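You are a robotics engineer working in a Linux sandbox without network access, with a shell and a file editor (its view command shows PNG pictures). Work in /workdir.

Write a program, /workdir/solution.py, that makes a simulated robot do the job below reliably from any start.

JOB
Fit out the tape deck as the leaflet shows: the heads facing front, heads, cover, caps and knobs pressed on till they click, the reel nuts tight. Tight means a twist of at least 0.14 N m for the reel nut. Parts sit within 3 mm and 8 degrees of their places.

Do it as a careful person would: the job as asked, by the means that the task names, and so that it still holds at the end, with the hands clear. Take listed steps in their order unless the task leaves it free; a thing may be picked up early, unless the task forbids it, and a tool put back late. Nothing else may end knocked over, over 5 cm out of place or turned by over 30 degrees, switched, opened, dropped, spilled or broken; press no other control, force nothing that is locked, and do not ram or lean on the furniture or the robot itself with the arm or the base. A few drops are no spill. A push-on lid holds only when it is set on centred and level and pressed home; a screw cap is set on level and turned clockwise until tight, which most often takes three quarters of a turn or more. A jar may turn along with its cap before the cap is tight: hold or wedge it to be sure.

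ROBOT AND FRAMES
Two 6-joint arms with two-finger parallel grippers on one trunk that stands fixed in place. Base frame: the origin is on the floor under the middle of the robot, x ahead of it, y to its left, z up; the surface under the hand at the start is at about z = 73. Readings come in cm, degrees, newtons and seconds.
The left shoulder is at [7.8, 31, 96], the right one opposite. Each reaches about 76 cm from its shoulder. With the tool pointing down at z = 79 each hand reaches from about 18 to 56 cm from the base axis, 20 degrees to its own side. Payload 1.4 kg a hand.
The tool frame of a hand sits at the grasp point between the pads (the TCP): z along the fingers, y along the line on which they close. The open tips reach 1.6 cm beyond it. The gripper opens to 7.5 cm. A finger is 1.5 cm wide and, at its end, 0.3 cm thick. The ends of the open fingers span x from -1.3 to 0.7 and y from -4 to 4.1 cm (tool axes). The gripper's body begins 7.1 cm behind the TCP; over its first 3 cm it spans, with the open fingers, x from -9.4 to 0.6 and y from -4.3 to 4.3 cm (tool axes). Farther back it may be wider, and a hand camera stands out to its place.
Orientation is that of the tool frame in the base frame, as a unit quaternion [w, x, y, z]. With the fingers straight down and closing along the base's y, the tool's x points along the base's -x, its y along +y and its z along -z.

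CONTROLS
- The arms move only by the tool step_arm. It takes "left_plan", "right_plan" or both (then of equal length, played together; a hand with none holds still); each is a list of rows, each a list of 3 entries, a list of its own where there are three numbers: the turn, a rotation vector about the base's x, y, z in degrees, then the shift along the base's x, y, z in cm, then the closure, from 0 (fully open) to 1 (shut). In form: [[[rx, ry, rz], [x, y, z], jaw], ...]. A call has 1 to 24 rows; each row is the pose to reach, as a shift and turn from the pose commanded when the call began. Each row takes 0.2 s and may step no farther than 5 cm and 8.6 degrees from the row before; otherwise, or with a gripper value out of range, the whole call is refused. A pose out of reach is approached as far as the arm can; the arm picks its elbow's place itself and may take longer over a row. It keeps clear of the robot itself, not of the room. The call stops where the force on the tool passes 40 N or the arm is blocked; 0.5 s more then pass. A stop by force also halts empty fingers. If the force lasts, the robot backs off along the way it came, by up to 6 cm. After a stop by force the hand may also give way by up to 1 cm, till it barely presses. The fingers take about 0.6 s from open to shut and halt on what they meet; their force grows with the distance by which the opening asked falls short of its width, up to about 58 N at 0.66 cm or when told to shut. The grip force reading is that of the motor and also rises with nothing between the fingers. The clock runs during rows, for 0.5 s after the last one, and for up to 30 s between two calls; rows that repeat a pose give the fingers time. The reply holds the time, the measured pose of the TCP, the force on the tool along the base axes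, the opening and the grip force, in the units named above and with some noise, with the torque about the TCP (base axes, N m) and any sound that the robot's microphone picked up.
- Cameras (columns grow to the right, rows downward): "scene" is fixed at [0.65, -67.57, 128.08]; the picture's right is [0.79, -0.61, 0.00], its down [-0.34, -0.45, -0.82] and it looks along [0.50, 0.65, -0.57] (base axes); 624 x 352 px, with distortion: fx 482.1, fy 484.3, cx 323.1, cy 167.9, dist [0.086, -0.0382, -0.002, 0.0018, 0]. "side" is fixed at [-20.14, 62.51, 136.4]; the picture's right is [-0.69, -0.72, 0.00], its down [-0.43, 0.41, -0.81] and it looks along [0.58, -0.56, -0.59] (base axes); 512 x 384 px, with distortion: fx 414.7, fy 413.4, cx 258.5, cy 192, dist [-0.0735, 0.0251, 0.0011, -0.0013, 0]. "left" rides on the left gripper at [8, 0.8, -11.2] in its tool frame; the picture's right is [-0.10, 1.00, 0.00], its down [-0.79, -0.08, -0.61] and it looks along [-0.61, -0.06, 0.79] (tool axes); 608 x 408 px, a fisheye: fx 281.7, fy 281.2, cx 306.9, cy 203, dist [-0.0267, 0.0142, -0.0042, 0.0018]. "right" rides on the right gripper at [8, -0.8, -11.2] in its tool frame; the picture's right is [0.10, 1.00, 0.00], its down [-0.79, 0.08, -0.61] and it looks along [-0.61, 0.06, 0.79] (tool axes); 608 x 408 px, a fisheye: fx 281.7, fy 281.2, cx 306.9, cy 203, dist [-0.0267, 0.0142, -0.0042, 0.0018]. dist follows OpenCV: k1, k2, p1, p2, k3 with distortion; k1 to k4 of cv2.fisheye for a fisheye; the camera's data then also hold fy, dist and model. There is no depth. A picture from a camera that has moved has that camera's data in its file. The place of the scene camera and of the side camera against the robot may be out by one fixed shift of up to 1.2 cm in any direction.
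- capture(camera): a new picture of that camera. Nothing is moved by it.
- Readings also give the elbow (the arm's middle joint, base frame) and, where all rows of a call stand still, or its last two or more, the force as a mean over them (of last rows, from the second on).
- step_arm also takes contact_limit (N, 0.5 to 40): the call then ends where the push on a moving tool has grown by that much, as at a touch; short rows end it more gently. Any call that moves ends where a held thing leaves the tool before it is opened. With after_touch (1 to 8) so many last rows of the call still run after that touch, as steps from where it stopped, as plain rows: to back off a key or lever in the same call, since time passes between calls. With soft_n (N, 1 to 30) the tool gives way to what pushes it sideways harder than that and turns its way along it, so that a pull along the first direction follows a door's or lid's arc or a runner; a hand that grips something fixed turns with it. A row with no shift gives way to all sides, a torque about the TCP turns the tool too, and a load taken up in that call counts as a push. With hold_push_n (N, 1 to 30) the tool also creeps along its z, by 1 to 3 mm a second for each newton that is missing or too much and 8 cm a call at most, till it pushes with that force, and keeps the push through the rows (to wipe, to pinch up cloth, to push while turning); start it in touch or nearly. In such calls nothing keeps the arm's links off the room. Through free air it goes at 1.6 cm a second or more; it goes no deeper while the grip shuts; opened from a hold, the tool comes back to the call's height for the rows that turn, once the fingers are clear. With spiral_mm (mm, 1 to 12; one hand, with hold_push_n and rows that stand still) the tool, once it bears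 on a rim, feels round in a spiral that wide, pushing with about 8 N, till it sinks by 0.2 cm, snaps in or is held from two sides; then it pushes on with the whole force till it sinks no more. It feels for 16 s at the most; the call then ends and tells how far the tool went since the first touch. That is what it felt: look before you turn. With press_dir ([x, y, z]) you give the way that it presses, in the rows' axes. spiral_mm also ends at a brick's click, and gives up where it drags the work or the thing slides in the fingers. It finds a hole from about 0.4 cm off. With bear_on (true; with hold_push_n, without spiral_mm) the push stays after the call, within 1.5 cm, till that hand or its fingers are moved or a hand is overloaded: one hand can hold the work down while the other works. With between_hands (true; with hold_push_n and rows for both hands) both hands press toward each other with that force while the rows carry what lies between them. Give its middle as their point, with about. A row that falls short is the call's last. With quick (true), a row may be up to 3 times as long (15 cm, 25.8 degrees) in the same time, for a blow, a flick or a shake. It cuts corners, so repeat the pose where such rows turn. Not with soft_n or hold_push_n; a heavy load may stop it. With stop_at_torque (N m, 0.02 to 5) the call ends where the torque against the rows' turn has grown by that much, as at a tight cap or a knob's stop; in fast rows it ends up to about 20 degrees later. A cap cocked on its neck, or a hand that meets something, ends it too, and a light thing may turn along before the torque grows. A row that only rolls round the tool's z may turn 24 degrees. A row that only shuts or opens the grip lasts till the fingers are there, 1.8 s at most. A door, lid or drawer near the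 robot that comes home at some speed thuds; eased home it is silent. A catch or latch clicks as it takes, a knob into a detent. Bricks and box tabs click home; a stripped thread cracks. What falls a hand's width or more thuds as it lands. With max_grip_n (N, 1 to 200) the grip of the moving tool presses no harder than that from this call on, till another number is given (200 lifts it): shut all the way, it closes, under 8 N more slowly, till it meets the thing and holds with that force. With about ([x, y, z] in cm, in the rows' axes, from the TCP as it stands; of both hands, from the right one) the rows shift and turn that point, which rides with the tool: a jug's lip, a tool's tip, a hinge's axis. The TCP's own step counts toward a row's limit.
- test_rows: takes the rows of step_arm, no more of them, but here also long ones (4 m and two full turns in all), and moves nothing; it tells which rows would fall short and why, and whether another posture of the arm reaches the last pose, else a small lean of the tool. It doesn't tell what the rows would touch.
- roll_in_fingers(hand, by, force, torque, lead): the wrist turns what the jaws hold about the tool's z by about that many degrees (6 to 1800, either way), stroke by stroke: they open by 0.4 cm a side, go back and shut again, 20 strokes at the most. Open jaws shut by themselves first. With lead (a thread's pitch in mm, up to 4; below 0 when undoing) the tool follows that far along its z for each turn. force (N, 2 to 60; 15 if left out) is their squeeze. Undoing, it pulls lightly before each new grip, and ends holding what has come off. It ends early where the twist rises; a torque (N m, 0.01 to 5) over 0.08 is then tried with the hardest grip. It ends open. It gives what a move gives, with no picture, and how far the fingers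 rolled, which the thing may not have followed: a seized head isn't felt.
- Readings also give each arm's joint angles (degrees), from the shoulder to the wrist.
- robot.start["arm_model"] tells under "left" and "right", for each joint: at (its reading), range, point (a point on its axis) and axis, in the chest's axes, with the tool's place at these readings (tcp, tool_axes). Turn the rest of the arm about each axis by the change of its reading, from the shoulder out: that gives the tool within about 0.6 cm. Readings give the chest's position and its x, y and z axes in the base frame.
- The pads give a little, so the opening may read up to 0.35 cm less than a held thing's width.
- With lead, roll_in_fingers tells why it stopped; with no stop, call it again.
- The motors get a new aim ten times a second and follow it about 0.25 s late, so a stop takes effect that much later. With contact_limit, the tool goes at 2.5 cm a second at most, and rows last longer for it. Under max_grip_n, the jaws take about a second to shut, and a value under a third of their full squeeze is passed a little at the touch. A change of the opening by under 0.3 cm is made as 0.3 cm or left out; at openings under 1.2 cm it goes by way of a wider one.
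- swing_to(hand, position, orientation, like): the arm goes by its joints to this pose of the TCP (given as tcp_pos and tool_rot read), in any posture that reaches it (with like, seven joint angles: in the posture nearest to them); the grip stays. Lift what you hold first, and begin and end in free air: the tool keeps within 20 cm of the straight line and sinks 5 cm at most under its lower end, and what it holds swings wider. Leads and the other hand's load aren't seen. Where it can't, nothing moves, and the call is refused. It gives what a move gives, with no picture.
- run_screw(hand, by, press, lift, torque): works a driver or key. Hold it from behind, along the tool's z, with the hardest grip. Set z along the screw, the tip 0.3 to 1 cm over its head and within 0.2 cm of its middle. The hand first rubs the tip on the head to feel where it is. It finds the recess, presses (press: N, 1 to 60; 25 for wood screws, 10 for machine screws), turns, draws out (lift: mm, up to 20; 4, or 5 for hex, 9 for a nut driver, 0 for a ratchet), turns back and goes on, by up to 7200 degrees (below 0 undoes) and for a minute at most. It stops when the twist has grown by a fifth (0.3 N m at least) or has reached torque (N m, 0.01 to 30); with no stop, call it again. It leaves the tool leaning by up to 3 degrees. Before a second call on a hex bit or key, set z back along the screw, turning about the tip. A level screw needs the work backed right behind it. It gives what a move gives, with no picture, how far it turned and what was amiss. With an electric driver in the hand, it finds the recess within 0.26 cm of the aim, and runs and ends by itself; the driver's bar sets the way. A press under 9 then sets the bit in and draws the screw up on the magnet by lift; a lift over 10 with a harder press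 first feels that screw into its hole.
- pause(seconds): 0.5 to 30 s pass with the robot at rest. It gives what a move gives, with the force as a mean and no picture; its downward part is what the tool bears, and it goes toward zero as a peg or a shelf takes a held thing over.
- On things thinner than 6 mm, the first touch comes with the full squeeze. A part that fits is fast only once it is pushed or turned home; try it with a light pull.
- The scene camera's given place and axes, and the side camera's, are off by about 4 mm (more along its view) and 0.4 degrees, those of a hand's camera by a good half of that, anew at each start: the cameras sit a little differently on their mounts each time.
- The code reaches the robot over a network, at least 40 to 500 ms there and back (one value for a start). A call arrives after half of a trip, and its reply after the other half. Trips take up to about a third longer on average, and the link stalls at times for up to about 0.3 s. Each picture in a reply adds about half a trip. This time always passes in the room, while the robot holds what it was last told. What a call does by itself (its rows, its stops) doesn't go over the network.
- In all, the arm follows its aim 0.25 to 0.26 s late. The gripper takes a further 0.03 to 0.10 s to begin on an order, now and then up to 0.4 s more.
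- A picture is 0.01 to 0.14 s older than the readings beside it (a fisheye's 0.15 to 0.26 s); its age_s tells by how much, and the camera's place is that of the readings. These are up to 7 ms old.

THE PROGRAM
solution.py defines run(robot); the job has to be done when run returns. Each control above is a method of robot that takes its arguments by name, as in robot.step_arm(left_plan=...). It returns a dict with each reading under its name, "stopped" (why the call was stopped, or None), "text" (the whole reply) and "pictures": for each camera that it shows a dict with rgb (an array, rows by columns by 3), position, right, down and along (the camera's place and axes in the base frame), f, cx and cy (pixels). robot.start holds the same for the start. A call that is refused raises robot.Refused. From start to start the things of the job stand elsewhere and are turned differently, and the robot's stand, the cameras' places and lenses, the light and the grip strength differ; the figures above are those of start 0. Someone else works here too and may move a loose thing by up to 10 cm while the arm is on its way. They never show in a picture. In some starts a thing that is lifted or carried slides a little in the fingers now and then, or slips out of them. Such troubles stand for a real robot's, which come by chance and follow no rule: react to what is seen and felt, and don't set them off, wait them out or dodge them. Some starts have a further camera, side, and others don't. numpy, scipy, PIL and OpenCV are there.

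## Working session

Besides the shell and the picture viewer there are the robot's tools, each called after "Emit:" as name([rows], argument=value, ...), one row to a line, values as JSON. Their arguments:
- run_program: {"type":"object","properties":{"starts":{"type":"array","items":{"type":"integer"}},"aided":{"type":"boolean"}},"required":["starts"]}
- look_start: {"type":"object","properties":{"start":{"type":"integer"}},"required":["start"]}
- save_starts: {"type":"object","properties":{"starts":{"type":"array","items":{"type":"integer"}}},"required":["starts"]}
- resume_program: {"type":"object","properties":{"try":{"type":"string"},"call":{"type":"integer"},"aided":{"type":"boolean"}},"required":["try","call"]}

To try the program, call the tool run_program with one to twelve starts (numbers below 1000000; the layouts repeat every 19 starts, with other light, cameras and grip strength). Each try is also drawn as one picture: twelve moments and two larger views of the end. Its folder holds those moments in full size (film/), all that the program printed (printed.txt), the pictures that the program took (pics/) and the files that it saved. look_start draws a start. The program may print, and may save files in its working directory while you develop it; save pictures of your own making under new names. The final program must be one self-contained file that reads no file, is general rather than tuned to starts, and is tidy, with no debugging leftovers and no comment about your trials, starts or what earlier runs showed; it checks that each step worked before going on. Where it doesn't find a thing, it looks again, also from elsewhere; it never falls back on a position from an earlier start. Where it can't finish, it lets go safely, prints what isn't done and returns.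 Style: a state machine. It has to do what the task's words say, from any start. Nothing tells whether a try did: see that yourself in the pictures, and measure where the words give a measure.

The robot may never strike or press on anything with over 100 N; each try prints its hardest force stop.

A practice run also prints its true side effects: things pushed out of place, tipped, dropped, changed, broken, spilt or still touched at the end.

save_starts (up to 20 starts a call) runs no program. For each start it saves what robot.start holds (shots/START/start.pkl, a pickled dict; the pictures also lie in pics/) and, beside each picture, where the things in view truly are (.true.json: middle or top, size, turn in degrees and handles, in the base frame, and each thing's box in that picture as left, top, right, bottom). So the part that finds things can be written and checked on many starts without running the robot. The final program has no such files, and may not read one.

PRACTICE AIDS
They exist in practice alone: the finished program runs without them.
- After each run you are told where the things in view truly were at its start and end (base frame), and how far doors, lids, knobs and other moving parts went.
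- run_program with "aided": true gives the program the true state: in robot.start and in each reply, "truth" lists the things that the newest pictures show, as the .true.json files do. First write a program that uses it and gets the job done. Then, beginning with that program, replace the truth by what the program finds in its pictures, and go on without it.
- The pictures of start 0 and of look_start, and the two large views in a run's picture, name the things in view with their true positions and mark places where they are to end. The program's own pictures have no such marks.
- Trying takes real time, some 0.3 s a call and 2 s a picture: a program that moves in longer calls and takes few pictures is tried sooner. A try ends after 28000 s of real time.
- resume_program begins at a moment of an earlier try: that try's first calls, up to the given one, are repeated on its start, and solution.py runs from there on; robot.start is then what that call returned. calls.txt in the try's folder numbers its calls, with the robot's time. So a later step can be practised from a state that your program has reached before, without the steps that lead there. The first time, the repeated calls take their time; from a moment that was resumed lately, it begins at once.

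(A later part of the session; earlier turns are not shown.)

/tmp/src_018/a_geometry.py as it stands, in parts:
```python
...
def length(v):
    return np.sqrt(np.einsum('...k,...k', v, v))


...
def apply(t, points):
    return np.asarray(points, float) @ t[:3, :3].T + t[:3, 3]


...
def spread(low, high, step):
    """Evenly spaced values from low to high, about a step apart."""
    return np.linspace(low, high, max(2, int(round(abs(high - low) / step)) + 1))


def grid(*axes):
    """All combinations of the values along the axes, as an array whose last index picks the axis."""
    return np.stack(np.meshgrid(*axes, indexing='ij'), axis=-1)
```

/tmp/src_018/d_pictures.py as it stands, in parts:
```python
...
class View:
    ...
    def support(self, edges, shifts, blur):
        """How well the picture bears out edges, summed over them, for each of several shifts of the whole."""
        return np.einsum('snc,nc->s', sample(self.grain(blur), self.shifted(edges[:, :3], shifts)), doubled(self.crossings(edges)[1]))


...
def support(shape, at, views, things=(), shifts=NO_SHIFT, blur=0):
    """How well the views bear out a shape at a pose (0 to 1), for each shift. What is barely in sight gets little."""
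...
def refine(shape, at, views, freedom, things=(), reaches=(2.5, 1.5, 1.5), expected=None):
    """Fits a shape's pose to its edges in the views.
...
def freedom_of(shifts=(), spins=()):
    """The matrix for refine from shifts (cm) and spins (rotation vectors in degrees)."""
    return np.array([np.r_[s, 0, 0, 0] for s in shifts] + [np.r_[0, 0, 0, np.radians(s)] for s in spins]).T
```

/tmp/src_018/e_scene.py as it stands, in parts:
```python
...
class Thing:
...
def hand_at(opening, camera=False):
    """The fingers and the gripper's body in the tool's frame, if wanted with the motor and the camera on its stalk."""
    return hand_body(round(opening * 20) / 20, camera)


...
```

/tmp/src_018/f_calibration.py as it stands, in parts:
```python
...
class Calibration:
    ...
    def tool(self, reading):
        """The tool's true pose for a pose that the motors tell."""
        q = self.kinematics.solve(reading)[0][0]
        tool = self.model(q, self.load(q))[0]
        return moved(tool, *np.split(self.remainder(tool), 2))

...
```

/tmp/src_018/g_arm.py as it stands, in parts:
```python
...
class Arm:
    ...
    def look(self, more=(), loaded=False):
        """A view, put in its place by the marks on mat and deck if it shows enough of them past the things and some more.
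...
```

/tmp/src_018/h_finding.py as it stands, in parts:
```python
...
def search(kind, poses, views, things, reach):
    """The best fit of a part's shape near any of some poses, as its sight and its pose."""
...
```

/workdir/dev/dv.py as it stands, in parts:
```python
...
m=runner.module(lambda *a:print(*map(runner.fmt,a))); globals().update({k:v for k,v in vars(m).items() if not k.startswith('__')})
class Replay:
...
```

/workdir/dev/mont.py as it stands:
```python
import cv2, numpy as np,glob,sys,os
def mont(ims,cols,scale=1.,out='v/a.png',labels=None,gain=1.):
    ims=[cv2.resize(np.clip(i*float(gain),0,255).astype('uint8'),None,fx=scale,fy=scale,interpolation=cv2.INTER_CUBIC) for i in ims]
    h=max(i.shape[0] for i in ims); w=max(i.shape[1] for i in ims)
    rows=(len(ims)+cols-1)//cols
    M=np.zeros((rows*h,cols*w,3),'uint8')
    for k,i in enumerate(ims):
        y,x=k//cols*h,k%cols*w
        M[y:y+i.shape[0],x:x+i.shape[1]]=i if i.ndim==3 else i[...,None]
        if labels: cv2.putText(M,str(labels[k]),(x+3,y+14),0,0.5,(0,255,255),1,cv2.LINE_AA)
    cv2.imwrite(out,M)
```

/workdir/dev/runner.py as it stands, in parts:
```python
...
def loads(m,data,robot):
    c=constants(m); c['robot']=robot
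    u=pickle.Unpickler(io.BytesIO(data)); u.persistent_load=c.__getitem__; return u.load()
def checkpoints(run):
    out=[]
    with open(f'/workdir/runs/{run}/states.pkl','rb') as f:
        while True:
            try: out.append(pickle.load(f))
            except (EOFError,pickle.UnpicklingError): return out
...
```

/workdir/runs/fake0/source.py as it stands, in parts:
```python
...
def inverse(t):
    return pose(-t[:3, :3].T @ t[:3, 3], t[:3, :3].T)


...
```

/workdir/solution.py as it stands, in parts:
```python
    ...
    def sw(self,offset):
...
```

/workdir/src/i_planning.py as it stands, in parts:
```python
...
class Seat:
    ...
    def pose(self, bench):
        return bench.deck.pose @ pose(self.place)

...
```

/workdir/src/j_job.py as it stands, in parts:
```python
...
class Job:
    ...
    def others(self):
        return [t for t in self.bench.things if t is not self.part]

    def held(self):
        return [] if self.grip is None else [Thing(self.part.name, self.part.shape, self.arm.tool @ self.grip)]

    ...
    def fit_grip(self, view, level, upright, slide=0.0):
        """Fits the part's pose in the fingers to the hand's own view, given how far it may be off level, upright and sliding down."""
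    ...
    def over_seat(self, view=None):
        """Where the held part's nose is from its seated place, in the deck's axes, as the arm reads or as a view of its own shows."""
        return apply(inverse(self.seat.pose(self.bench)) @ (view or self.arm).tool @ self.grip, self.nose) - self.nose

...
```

```bash
cd /workdir; cat > dev/sw.py <<'E'
import re,sys,numpy as np
def vec(s): return [np.array([float(x) for x in v.split()]) for v in re.findall(r'\[([^\]]*)\]',s)]
def load(run):
    A=[];plan=''
    for l in open(f'/workdir/runs/{run}/log.txt'):
        w=l.split()
        if len(w)<2: continue
        if w[1]=='plan': plan=l.strip()
        if w[1]=='variant': A.append(dict(v=int(w[2]),plan=plan))
        if A and w[1]=='dip': A[-1]['way']=np.array([int(x) for x in re.search(r'\((.*?)\)',l).group(1).split()]); A[-1]['lean']=vec(l)[0]
        if A and w[1] in('start','swept','righted'): A[-1][w[1]]=vec(l); A[-1]['snap']='snap' in l; A[-1]['n']=int(w[0])
    return A
if __name__=='__main__':
  for s in sys.argv[1:]:
    A=load('019_start'+s); print(s,A[-1]['plan'][-60:])
    for v in range(4):
        print('  v%d'%v,' | '.join('%+d%+d %2.0f S%5.2f%5.2f%5.2f R%5.2f%s'%(*a['way'],abs(a['lean'][0]),*(a['swept'][0][:2]*a['way']),a['swept'][0][2],a['righted'][0][2],'*'*a['snap']) for a in A if a['v']==v and 'righted' in a).replace('0.','.'))
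E
python dev/sw.py 1007 1008 1009 1011 1015 1017 1018 1019 1020 1022 1024 1025
```

```text
1007 ad 3.10 ((left 1.96 h90 t-0 c0.0 [-34. -11.] h90 t-0 c0.2 ))
  v0 -1+1  7 S .25 .17 .53 R .32 | +1+1  7 S .14 .02 .47 R .13 | -1+1  7 S-.14-.11 .55 R .41 | +1+1  7 S .17 .05 .42 R .12 | -1+1  7 S .29 .21 .41 R .18
  v1 -1-1 13 S .17-.11 .53 R .37 | +1-1 13 S .09 .17 .41 R .12 | -1-1 13 S .17-.11 .50 R .24 | +1-1 13 S .27 .11 .58 R .42 | -1-1 13 S .22-.15 .53 R .22
  v2 +1-1 13 S .18 .10 .54 R .30 | -1+1 13 S .19 .04 .50 R .21 | +1-1 13 S-.03 .52 .59 R .44 | -1+1 13 S .22 .09 .54 R .29 | +1-1 13 S .20 .05 .41 R .13
  v3 -1-1 13 S .08 .04 .45 R .22 | -1-1 13 S .18-.02 .44 R .31 | -1-1 13 S .10 .01 .38 R .26 | -1-1 13 S .14-.05 .43 R .30 | -1-1 13 S .21-.03 .42 R .20
1008 ad 3.00 ((left 1.96 h90 t10 c0.0 [-34. -11.] h90 t10 c0.2 ))
  v0 +1+1  7 S .18 .10 .38 R .11 | +1+1  7 S .20 .06 .30 R .18 | +1+1  7 S-.08-.35 .36 R .35 | +1+1  7 S .17 .09 .35 R .10 | +1+1  7 S .15 .10 .30 R .11
  v1 -1-1 13 S-.16-.47 .90 R .40 | -1-1 13 S .02-.09 .70 R .31 | -1-1 13 S-.01-.23 .74 R .34 | -1-1 13 S-.27-.32 .81 R .44 | -1-1 13 S-.15-.34 .79 R .38
  v2 +1-1 13 S .01 .11 .62 R .26 | +1-1 13 S-.10 .03 .62 R .23 | +1-1 13 S .27 .08 .76 R .44 | +1-1 13 S .18 .08 .73 R .29 | +1-1 13 S .23 .10 .69 R .23
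  v3 -1+1 13 S .36-.15 .37 R .34 | -1+1 13 S .19-.19 .37 R .37 | -1+1 13 S .20-.34 .35 R .32 | -1+1 13 S .18-.26 .40 R .43 | -1+1 13 S .24-.13 .34 R .37
1009 d 5.70 ((left 1.97 h30 t70 c0.0 [-13.  10.] h-0 t-20 c0.3 ))
  v0 -1+1  7 S .14 .07 .26 R .15 | +1+1  7 S .34-.08 .45 R .18 | +1-1  7 S .76 .63 .39 R .29 | +1+1  7 S .57 .36 .36 R .27 | +1-1  7 S .48 .60 .40 R .30
  v1 -1-1 13 S .14 .07 .53 R .37 | -1-1 13 S .18 .03 .53 R .35 | -1-1 13 S .16 .05 .47 R .32 | -1-1 13 S .10 .02 .44 R .30 | -1-1 13 S .07 .02 .31 R .13
  v2 -1-1 13 S .12-.01 .55 R .41 | +1-1 13 S .72 .37 .55 R .37 | -1-1 13 S .01 .01 .42 R .25 | -1+1 13 S .17 .02 .45 R .18 | -1-1 13 S .57 .42 .45 R .26
  v3 +1-1 13 S .66 .62 .56 R .40 | -1+1 13 S .16 .06 .25 R .08 | -1+1 13 S .14 .04 .22 R .11 | +1-1 13 S .72 .85 .38 R .27 | -1+1 13 S .20 .07 .16 R .03
1011 ad 3.10 ((left 1.96 h90 t20 c0.0 [-34. -11.] h90 t20 c0.3 ))
  v0 -1-1  7 S .14 .04 .55 R .30 | +1+1  7 S-.28-.50 .57 R .40 | -1-1  7 S .27-.01 .50 R .24 | +1+1  7 S-.25-.51 .53 R .35 | -1-1  7 S .19 .03 .55 R .42
  v1 +1-1 13 S .31 .15 .54 R .33 | +1-1 13 S .43 .56 .60 R .43 | +1-1 13 S .28 .23 .48 R .25 | +1-1 13 S .37 .22 .59 R .28 | +1-1 13 S .25 .55 .55 R .41
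  v2 -1+1 13 S .14 .14 .48 R .10 | -1+1 13 S-.10-.35 .62 R .35 | -1+1 13 S-.08-.33 .64 R .36 | -1+1 13 S-.17-.27 .62 R .39 | -1+1 13 S-.07-.36 .61 R .34
  v3 -1-1 13 S .24 .05 .51 R .42 | -1-1 13 S .16 .07 .48 R .23 | -1-1 13 S .04 .12 .43 R .12 | -1-1 13 S .07 .09 .38 R .10 | -1-1 13 S .14 .04 .48 R .29
1015 ead 5.20 ((left 1.97 h2 t10 c0.1 [-34. -11.] h91 t10 c0.3 ))
  v0 +1+1  7 S .36 .10 .41 R .13 | +1-1  7 S .22-.07 .30 R .24 | +1+1  7 S .35 .22 .32 R .11 | +1-1  7 S .14-.11 .27 R .26 | -1+1  7 S-.04-.01 .45 R .31
  v1 -1+1 13 S .06 .04 .52 R .26 | +1+1 13 S .55 .32 .41 R .25 | -1+1 13 S .01 .07 .54 R .27 | +1+1 13 S .40 .14 .35 R .04 | +1+1 13 S .51 .27 .42 R .13
  v2 -1-1 13 S-.05 .13 .33 R .13 | -1-1 13 S-.09 .07 .34 R .05 | -1-1 13 S-.09 .09 .28 R-.02 | -1-1 13 S-.10 .10 .35 R .13 | -1-1 13 S-.10 .07 .43 R .01
  v3 -1+1 13 S .42 .26 .50 R .31 | -1+1 13 S .48 .31 .44 R .28 | -1+1 13 S .02-.02 .30 R .13 | -1+1 13 S .04 .06 .33 R .24 | -1+1 13 S .04 .01 .34 R .17
1017 ad 3.70 ((left 1.96 h92 t20 c0.0 [-34. -11.] h90 t20 c0.3 ))
  v0 -1+1  7 S-.24-.25 .66 R .54 | -1-1  7 S .13-.11 .56 R .13 | -1+1  7 S .10 .09 .41 R .08 | -1-1  7 S-.08-.32 .60 R .40 | -1+1  7 S-.17-.29 .62 R .42
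  v1 -1-1 13 S .16 .10 .57 R .23 | +1-1 13 S-.30 .18 .52 R .35 | -1-1 13 S .24 .05 .56 R .42 | +1-1 13 S .07 .35 .48 R .18 | -1-1 13 S .19 .13 .60 R .48
  v2 -1-1 13 S .14 .03 .71 R .54 | +1-1 13 S .26 .25 .58 R .22 | -1-1 13 S .03-.22 .66 R .12 | +1-1 13 S .27 .19 .66 R .24 | -1-1 13 S .16 .12 .63 R .45
  v3 +1-1 13 S .07 .37 .55 R .54 | -1+1 13 S-.13-.19 .60 R .42 | +1-1 13 S .13 .35 .38 R .21 | -1+1 13 S-.09-.22 .60 R .40 | +1-1 13 S-.36 .06 .59 R .48
1018 6.70 ((right 1.97 h31 t-50 c0.7 [ 14. -11.] h180 t40 c0.0 ))
  v0 -1+1  7 S .15-.38 .44 R .37 | -1+1  7 S .15-.33 .45 R .35 | -1+1  7 S .09-.07 .35 R .20 | -1+1  7 S .20-.34 .45 R .36 | -1+1  7 S .14-.07 .41 R .23
  v1 +1-1 13 S .32 .12 .72 R .28 | +1-1 13 S .50 .21 .74 R .27 | +1-1 13 S .08-.02 .58 R .02 | +1-1 13 S .28-.06 .76 R .14 | +1-1 13 S .31-.02 .73 R .24
  v2 +1+1 13 S .08-.22 .71 R .45 | +1+1 13 S-.06-.13 .66 R .40 | +1+1 13 S .13 .15 .48 R .11 | +1+1 13 S .23 .25 .64 R .12 | +1+1 13 S .15 .16 .58 R .19
  v3 -1-1 13 S .14 .26 .33 R .19 | -1-1 13 S .07 .32 .30 R .02 | -1-1 13 S .26 .07 .50 R .42 | -1-1 13 S .06 .29 .34 R .17 | -1-1 13 S .06 .23 .31 R .16
1019 ad 6.70 ((right 1.97 h30 t-50 c0.7 [12. -7.] h86 t40 c0.0 ))
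  v0 -1+1  7 S .26 .18 .51 R .34 | -1+1  7 S .21 .16 .44 R .32 | -1+1  7 S .19 .13 .43 R .30 | -1+1  7 S .20 .17 .41 R .32 | -1+1  7 S .19 .14 .43 R .33
  v1 +1+1 13 S .21-.03 .69 R .29 | -1-1 13 S .07-.48 .64 R .41 | -1-1 13 S .41-.31 .61 R .47 | -1-1 13 S .26-.30 .65 R .46 | -1-1 13 S .31-.23 .62 R .44
  v2 -1-1 13 S .07-.36 .67 R .41 | +1+1 13 S .44 .04 .71 R .45 | +1+1 13 S .20-.06 .63 R .45 | +1+1 13 S .40 .04 .69 R .45 | +1+1 13 S .23-.07 .65 R .42
  v3 +1-1 13 S .30-.21 .62 R .43 | +1-1 13 S .14-.14 .66 R .47 | +1-1 13 S .24-.20 .69 R .47 | +1-1 13 S .29-.27 .64 R .49 | +1-1 13 S .24-.11 .68 R .50
1020 d 5.90 ((left 1.97 h61 t70 c0.0 [-14.  10.] h-0 t-20 c0.3 ))
  v0 -1+1  7 S .19 .16 .48 R .35 | -1+1  7 S .24 .16 .48 R .35 | -1+1  7 S .18 .15 .48 R .34 | -1+1  7 S .17 .06 .35 R .26 | +1-1  7 S .81 .55 .52 R .29
  v1 -1-1 13 S .22-.09 .76 R .67 | +1-1 13 S .29 .24 .67 R .27 | -1-1 13 S .13 .06 .53 R .36 | -1-1 13 S .14 .02 .55 R .40 | -1-1 13 S .04 .03 .52 R .41
  v2 +1-1 13 S .26 .14 .76 R .62 | -1-1 13 S .10 .01 .62 R .44 | +1-1 13 S .36 .17 .75 R .52 | +1-1 13 S .33 .15 .74 R .56 | -1+1 10 S .12 .05 .37 R .21
  v3 -1-1 13 S .14 .09 .52 R .39 | +1-1 13 S .55 .89 .69 R .53 | -1+1 10 S .23 .13 .41 R .24 | -1-1 13 S .12 .07 .42 R .27 | -1-1 13 S .06 .03 .40 R .25
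1022 ad 2.90 ((left 1.96 h89 t10 c0.0 [-34. -11.] h90 t10 c0.2 ))
  v0 +1-1  7 S .19 .15 .35 R .22 | -1+1  7 S-.13-.39 .58 R .39 | +1-1  7 S .13 .11 .42 R .23 | -1+1  7 S-.08-.32 .56 R .35 | +1-1  7 S .24 .13 .46 R .22
  v1 -1-1 13 S .14-.04 .57 R .33 | -1-1 13 S .18 .02 .44 R .23 | -1-1 13 S .25-.07 .63 R .54 | -1-1 13 S .31-.02 .55 R .37 | -1-1 13 S .20 .05 .59 R .40
  v2 +1-1 13 S .24 .09 .61 R .28 | +1-1 13 S .23 .08 .54 R .16 | +1-1 13 S .18 .09 .53 R .20 | +1-1 13 S .23 .53 .60 R .40 | +1-1 13 S .29 .38 .60 R .35
  v3 -1-1 13 S .20 .08 .43 R .24 | -1+1 10 S-.02-.22 .50 R .37 | -1-1 13 S .17 .09 .44 R .28 | -1+1 10 S-.02-.13 .52 R .34 | -1-1 13 S .21 .07 .39 R .25
1024 ad 4.10 ((left 1.96 h89 t40 c0.2 [-34. -11.] h90 t40 c0.4 ))
  v0 +1+1  7 S-.03 .23 .31 R .28 | +1+1  7 S-.02 .25 .39 R .34 | +1+1  7 S-.13 .13 .33 R .28 | +1+1  7 S-.11 .15 .33 R .24 | +1+1  7 S-.02 .17 .45 R .38
  v1 -1-1 13 S .37 .38 .72 R .41 | -1-1 13 S .55 .37 .65 R .25 | -1-1 13 S .46 .31 .62 R .26 | -1-1 13 S .42 .26 .62 R .30 | -1-1 13 S .06-.02 .59 R .11
  v2 +1-1 13 S .20 .43 .59 R .33 | +1-1 13 S .19 .01 .58 R .14 | +1-1 13 S .20 .05 .57 R .08 | +1-1 13 S .17 .38 .65 R .37 | +1-1 13 S .10 .19 .54 R .05
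  v3 -1+1 13 S .03-.33 .33 R-.01 | -1+1 13 S .02-.39 .31 R .24 | -1+1 13 S .04-.38 .34 R-.06 | -1+1 13 S-.02-.46 .34 R .24 | -1+1 13 S-.06-.35 .32 R .31
1025 d 5.70 ((left 1.97 h62 t70 c0.0 [-14.  10.] h-0 t-20 c0.3 ))
  v0 -1+1  7 S-.66 .75 .53 R-.25 | -1+1  7 S .08 1.70-.29 R-.16 | -1+1  7 S .34 1.30-.01 R-.09 | -1+1  7 S-.66 .15 .14 R .01 | -1+1  7 S-1.40 .15-.13 R-.28 | -1+1  7 S-1.00 .52 .44 R .13 | -1+1  7 S-.70 .68 .34 R .15 | -1+1  7 S-1.20 1.20-.19 R-.41 | -1+1  7 S-.66 .42 .27 R .09 | -1+1  7 S .65 .66 .31 R .23
  v1 +1-1 13 S .34 .26 .49 R .31 | +1-1 13 S .63 .65 .54 R .35 | -1-1 13 S .15-.01 .43 R .27 | +1-1 13 S 1.10 .62 .26 R-.03 | +1-1 13 S .66 .68 .44 R .27 | -1-1 13 S .15-.01 .40 R .23 | +1-1 13 S .56 .86 .32 R .15 | -1-1 13 S .03-.01 .32 R .06 | +1-1 13 S .81 .62 .37 R .21
  v2 -1-1 13 S .14 .04 .64 R .51 | -1-1 13 S .17 .01 .46 R .29 | -1-1 13 S .07 .02 .56 R .40 | +1-1 13 S .71 .23 .58 R .31 | -1-1 13 S .10 .09 .37 R .12 | -1-1 13 S .11 .08 .63 R .44 | +1-1 13 S .68 .23 .50 R .28 | -1-1 13 S .66 .53 .40 R .10 | -1-1 13 S .35 .08 .45 R .11 | -1-1 13 S .62 .64 .44 R .12
  v3 -1-1 13 S .13 .12 .30 R .21 | +1-1 13 S .57 .43 .47 R .35 | +1-1 13 S .54 .28 .43 R .22 | -1-1 13 S-.01 .08 .38 R .23 | +1-1 13 S .87 1.20-.10 R-.15 | -1-1 13 S .13 .13 .47 R .33 | -1-1 13 S .07 .05 .32 R .11 | -1-1 13 S .06 .05 .16 R .02 | +1-1 13 S .44 1.10 .28 R-.40 | -1-1 13 S-.01 .03 .26 R .08
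```

```bash
cd /workdir/dev; cat > sw2.py <<'E'
from dv import *
import sw,pickle
m.note=lambda *a:None
out={}
for s in sys.argv[2:]:
    run='019_start'+s; A=sw.load(run); C={c[0]:c for c in runner.checkpoints(run) if c[1]=='ENTER'}; r=Replay(run,0)
    for a in A:
        n=a['n']+1
        if n not in C: continue
        job,_=runner.loads(m,C[n][2],r); r.n=n-1; arm=job.arm
        try:
            if job.watcher:
                hand=[Thing('hand',hand_at(arm.opening,True),arm.tool)]; v=job.watcher.look(job.held()+hand); th=job.others()+hand; seat=job.seat.pose(job.bench)
                zs=spread(0,.8,.05); sc=support(HEAD,seat,[v],th,np.outer(zs,EZ),.7)
                at=arm.tool@job.grip; at=pose(EZ*(seat[2,3]+.5-at[2,3]))@at; shifts=grid(*[spread(-0.6, 0.6, 0.06)] * 2, (0,)).reshape(-1, 3)
                b=shifts[np.argmax(support(HEAD,at,[v],th,shifts,1.)-.1*length(shifts))]
                at=refine(HEAD,pose(b)@at,[v],freedom_of(np.diag([.2,.2,.3]),np.diag([1.5,1.5,.5])),th,expected=at)
                a['V']=apply(inverse(seat)@at,job.nose)-job.nose; a['w']=True
            else:
                v=arm.look(job.held(),loaded=True); job.fit_grip(v,.04,.08); a['V']=job.over_seat(v); a['w']=False
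            a['placed']=v.placed
        except AssertionError: pass
    out[s]=A
pickle.dump(out,open(sys.argv[1],'wb'))
E
(python sw2.py /tmp/a.pkl 1007 1008 1009 1011 1015 1017 & python sw2.py /tmp/b.pkl 1018 1019 1020 1022 1024 1025; wait); python - <<'E'
import pickle
D={**pickle.load(open('/tmp/a.pkl','rb')),**pickle.load(open('/tmp/b.pkl','rb'))}
for s,A in D.items():
    print(s,'watcher' if A[0].get('w') else '')
    for v in range(4):
        print('  v%d'%v,' | '.join('%+d%+d S%5.2f%5.2f V%5.2f%5.2f%5.2f%s'%(*a['way'],*(a['swept'][0][:2]*a['way']),*(a['V'][:2]*a['way']),a['V'][2],'?'*(not a['placed'])) for a in A[:20] if a['v']==v and 'V' in a).replace('0.','.'))
E
```

```text
1007 
  v0 -1+1 S .25 .17 V .03 .00 .44 | +1+1 S .14 .02 V .03 .01 .27 | -1+1 S-.14-.11 V-.47-.31 .62 | +1+1 S .17 .05 V .03 .06 .29 | -1+1 S .29 .21 V-.03 .07 .31
  v1 -1-1 S .17-.11 V .06-.00 .52 | +1-1 S .09 .17 V-.04-.02 .31 | -1-1 S .17-.11 V-.00-.04 .43 | +1-1 S .27 .11 V .53 .32 .60 | -1-1 S .22-.15 V .02-.07 .32
  v2 +1-1 S .18 .10 V .03-.01 .47 | -1+1 S .19 .04 V .02 .02 .36 | +1-1 S-.03 .52 V .04 .45 .62 | -1+1 S .22 .09 V .03 .06 .42 | +1-1 S .20 .05 V .04-.08 .31
  v3 -1-1 S .08 .04 V-.04-.01 .37 | -1-1 S .18-.02 V-.05-.03 .49 | -1-1 S .10 .01 V-.01-.05 .42 | -1-1 S .14-.05 V .03-.06 .45
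1008 
  v0 +1+1 S .18 .10 V .03 .09 .28 | +1+1 S .20 .06 V .03 .10 .33 | +1+1 S-.08-.35 V-.24-.29 .64 | +1+1 S .17 .09 V .03 .11 .27
  v1 -1-1 S-.16-.47 V-.03-.07 .49 | -1-1 S .02-.09 V-.06-.09 .51 | -1-1 S-.01-.23 V-.37-.31 .63 | -1-1 S-.27-.32 V-.19-.08 .63 | -1-1 S-.15-.34 V-.49-.42 .62
  v2 +1-1 S .01 .11 V-.04-.07 .45 | +1-1 S-.10 .03 V-.05-.09 .44 | +1-1 S .27 .08 V .34 .20 .63 | +1-1 S .18 .08 V .03-.11 .46 | +1-1 S .23 .10 V .04-.11 .45
  v3 -1+1 S .36-.15 V .13-.30 .62 | -1+1 S .19-.19 V-.02-.28 .62 | -1+1 S .20-.34 V-.01-.45 .63 | -1+1 S .18-.26 V-.13-.47 .62 | -1+1 S .24-.13 V .03-.26 .62
1009 
  v0 -1+1 S .14 .07 V-.02-.00 .31 | +1+1 S .34-.08 V-.00 .00 .34 | +1-1 S .76 .63 V .07 .26 .50 | +1+1 S .57 .36 V .04 .36 .48 | +1-1 S .48 .60 V-.02 .21 .51
  v1 -1-1 S .14 .07 V .31 .44 .53 | -1-1 S .18 .03 V .20 .37 .54 | -1-1 S .16 .05 V .35 .42 .45 | -1-1 S .10 .02 V .06-.00 .43
  v2 -1-1 S .12-.01 V .03-.01 .54 | +1-1 S .72 .37 V .47 .01 .55 | -1-1 S .01 .01 V .05-.01 .43 | -1+1 S .17 .02 V .02 .00 .35 | -1-1 S .57 .42 V .11 .17 .46
  v3 +1-1 S .66 .62 V-.11 .12 .63 | -1+1 S .16 .06 V-.02-.01 .24 | -1+1 S .14 .04 V-.03-.00 .25 | +1-1 S .72 .85 V .08 .33 .46 | -1+1 S .20 .07 V-.01-.00 .22
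1011 
  v0 -1-1 S .14 .04 V .04-.04 .48 | +1+1 S-.28-.50 V-.45-.48 .68 | -1-1 S .27-.01 V .04-.02 .50 | +1+1 S-.25-.51 V-.46-.46 .67 | -1-1 S .19 .03 V .31 .14 .67
  v1 +1-1 S .31 .15 V .02-.04 .50 | +1-1 S .43 .56 V .24 .37 .68 | +1-1 S .28 .23 V .03-.02 .49 | +1-1 S .37 .22 V .03-.02 .49 | +1-1 S .25 .55 V .07 .35 .67
  v2 -1+1 S .14 .14 V-.00 .03 .31 | -1+1 S-.10-.35 V-.29-.50 .68 | -1+1 S-.08-.33 V-.31-.47 .68 | -1+1 S-.17-.27 V-.41-.41 .67 | -1+1 S-.07-.36 V-.25-.48 .68
  v3 -1-1 S .24 .05 V .26 .12 .68 | -1-1 S .16 .07 V .02-.02 .47 | -1-1 S .04 .12 V .02-.02 .37 | -1-1 S .07 .09 V .02-.02 .37
1015 
  v0 +1+1 S .36 .10 V .22-.02 .20 | +1-1 S .22-.07 V .09 .02 .46 | +1+1 S .35 .22 V .21-.03 .29 | +1-1 S .14-.11 V-.02 .05 .46 | -1+1 S-.04-.01 V .43 .21 .48
  v1 -1+1 S .06 .04 V .57 .38 .48 | +1+1 S .55 .32 V .51 .24 .49 | -1+1 S .01 .07 V .69 .48 .47 | +1+1 S .40 .14 V .23-.03 .20 | +1+1 S .51 .27 V .24-.02 .27
  v2 -1-1 S-.05 .13 V-.19 .01 .30 | -1-1 S-.09 .07 V-.22 .02 .23 | -1-1 S-.09 .09 V-.21 .01 .18 | -1-1 S-.10 .10 V-.22 .02 .31 | -1-1 S-.10 .07 V-.23 .01 .16
  v3 -1+1 S .42 .26 V .58 .46 .48 | -1+1 S .48 .31 V .51 .48 .47 | -1+1 S .02-.02 V-.18-.03 .32 | -1+1 S .04 .06 V .29 .32 .48
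1017 
  v0 -1+1 S-.24-.25 V-.43-.43 .79 | -1-1 S .13-.11 V .02-.02 .38 | -1+1 S .10 .09 V .02 .01 .30 | -1-1 S-.08-.32 V-.09-.21 .73 | -1+1 S-.17-.29 V-.38-.40 .75
  v1 -1-1 S .16 .10 V .03-.03 .47 | +1-1 S-.30 .18 V-.44-.09 .68 | -1-1 S .24 .05 V .36 .27 .69 | +1-1 S .07 .35 V-.04 .02 .39
  v2 -1-1 S .14 .03 V .35 .14 .79 | +1-1 S .26 .25 V .04-.02 .41 | -1-1 S .03-.22 V .01-.02 .37 | +1-1 S .27 .19 V .04-.01 .42 | -1-1 S .16 .12 V .33 .11 .75
  v3 +1-1 S .07 .37 V-.18 .00 .77 | -1+1 S-.13-.19 V-.22-.39 .68 | +1-1 S .13 .35 V-.04-.01 .42 | -1+1 S-.09-.22 V-.25-.41 .76 | +1-1 S-.36 .06 V-.61-.39 .76
1018 
  v0 -1+1 S .15-.38 V .13-.30 .73 | -1+1 S .15-.33 V .14-.26 .73 | -1+1 S .09-.07 V .04-.01 .44 | -1+1 S .20-.34 V .14-.24 .74 | -1+1 S .14-.07 V .07-.02 .56
  v1 +1-1 S .32 .12 V-.08 .00 .65 | +1-1 S .50 .21 V-.05 .01 .57 | +1-1 S .08-.02 V-.03 .01 .39 | +1-1 S .28-.06 V-.05 .01 .47 | +1-1 S .31-.02 V-.05 .01 .58
  v2 +1+1 S .08-.22 V-.18-.48 .74 | +1+1 S-.06-.13 V-.31-.37 .74 | +1+1 S .13 .15 V-.03-.01 .41 | +1+1 S .23 .25 V-.05-.02 .40
  v3 -1-1 S .14 .26 V .03-.00 .40 | -1-1 S .07 .32 V .03 .01 .35 | -1-1 S .26 .07 V .13-.30 .73 | -1-1 S .06 .29 V .04 .01 .43 | -1-1 S .06 .23 V .04 .01 .39
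1019 
  v0 -1+1 S .26 .18 V .12-.02 .49 | -1+1 S .21 .16 V .12-.03 .55 | -1+1 S .19 .13 V .13-.03 .50 | -1+1 S .20 .17 V .12-.02 .50 | -1+1 S .19 .14 V .12-.02 .52
  v1 +1+1 S .21-.03 V-.08-.02 .50 | -1-1 S .07-.48 V .18-.40 .71 | -1-1 S .41-.31 V .37-.37 .71 | -1-1 S .26-.30 V .21-.33 .70 | -1-1 S .31-.23 V .23-.25 .70
  v2 -1-1 S .07-.36 V .23-.20 .70 | +1+1 S .44 .04 V .17 .25 .69 | +1+1 S .20-.06 V .13 .21 .69 | +1+1 S .40 .04 V .02 .20 .69 | +1+1 S .23-.07 V .15 .11 .69
  v3 +1-1 S .30-.21 V-.04-.44 .70 | +1-1 S .14-.14 V-.25-.39 .71 | +1-1 S .24-.20 V-.14-.49 .71 | +1-1 S .29-.27 V-.05-.50 .71
1020 
  v0 -1+1 S .19 .16 V .04 .03 .49 | -1+1 S .24 .16 V .03 .02 .55 | -1+1 S .18 .15 V .03 .02 .55 | -1+1 S .17 .06 V .01 .01 .46
  v1 -1-1 S .22-.09 V .15-.21 .82 | +1-1 S .29 .24 V-.04-.03 .48 | -1-1 S .13 .06 V .03-.01 .58 | -1-1 S .14 .02 V .03-.01 .57 | -1-1 S .04 .03 V .04-.01 .55
  v2 +1-1 S .26 .14 V .30 .07 .79 | -1-1 S .10 .01 V .08-.02 .66 | +1-1 S .36 .17 V .34 .08 .77 | +1-1 S .33 .15 V .21 .12 .75 | -1+1 S .12 .05 V .02 .01 .39
  v3 -1-1 S .14 .09 V .04-.03 .60 | +1-1 S .55 .89 V-.38 .40 .76 | -1+1 S .23 .13 V .02 .01 .42 | -1-1 S .12 .07 V .02-.02 .49 | -1-1 S .06 .03 V .01-.01 .44
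1022 
  v0 +1-1 S .19 .15 V .02-.06 .47 | -1+1 S-.13-.39 V-.42-.60 .63 | +1-1 S .13 .11 V .00-.08 .44 | -1+1 S-.08-.32 V-.46-.53 .62 | +1-1 S .24 .13 V .03-.08 .44
  v1 -1-1 S .14-.04 V .00-.06 .46 | -1-1 S .18 .02 V .02-.07 .45 | -1-1 S .25-.07 V .30 .26 .63 | -1-1 S .31-.02 V .30 .20 .62 | -1-1 S .20 .05 V .23 .05 .62
  v2 +1-1 S .24 .09 V .03-.06 .48 | +1-1 S .23 .08 V .02-.08 .38 | +1-1 S .18 .09 V .03-.08 .43 | +1-1 S .23 .53 V .44 .33 .62
  v3 -1-1 S .20 .08 V-.01-.05 .44 | -1+1 S-.02-.22 V-.26-.43 .63 | -1-1 S .17 .09 V .02-.08 .46 | -1+1 S-.02-.13 V-.25-.35 .62 | -1-1 S .21 .07 V .01-.08 .44
1024 
  v0 +1+1 S-.03 .23 V-.30 .37 .65 | +1+1 S-.02 .25 V-.31 .32 .65 | +1+1 S-.13 .13 V-.41 .32 .65 | +1+1 S-.11 .15 V-.40 .30 .66
  v1 -1-1 S .37 .38 V .26-.15 .65 | -1-1 S .55 .37 V .04-.25 .53 | -1-1 S .46 .31 V .23-.13 .64 | -1-1 S .42 .26 V .15-.21 .65 | -1-1 S .06-.02 V .03-.17 .37
  v2 +1-1 S .20 .43 V .25-.05 .65 | +1-1 S .19 .01 V .04-.25 .45 | +1-1 S .20 .05 V-.00-.20 .37 | +1-1 S .17 .38 V .14 .12 .65 | +1-1 S .10 .19 V-.03-.16 .37
  v3 -1+1 S .03-.33 V-.03 .28 .26 | -1+1 S .02-.39 V-.16 .32 .65 | -1+1 S .04-.38 V-.04 .20 .25 | -1+1 S-.02-.46 V-.15 .19 .66 | -1+1 S-.06-.35 V-.17 .27 .66
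1025 
  v0 -1+1 S-.66 .75 V-.11 1.27-.12 | -1+1 S .08 1.70 V .61 1.28-.05 | -1+1 S .34 1.30 V .49 1.27-.01 | -1+1 S-.66 .15 V-.24 .04 .17 | -1+1 S-1.40 .15 V-1.49-.02 .35
  v1 +1-1 S .34 .26 V .55 .38 .57 | +1-1 S .63 .65 V .13 .18 .60 | -1-1 S .15-.01 V .00-.04 .52 | +1-1 S 1.10 .62 V .40 .07 .32
  v2 -1-1 S .14 .04 V .08-.03 .63 | -1-1 S .17 .01 V .27 .06 .54 | -1-1 S .07 .02 V .16 .12 .63 | +1-1 S .71 .23 V .57-.01 .62 | -1-1 S .10 .09 V .06 .12 .34 | -1-1 S .11 .08 V .08-.03 .61
  v3 -1-1 S .13 .12 V .01-.05 .39 | +1-1 S .57 .43 V .04 .22 .59 | +1-1 S .54 .28 V .09-.04 .47 | -1-1 S-.01 .08 V-.11-.05 .43 | +1-1 S .87 1.20 V .34 1.19-.06
```

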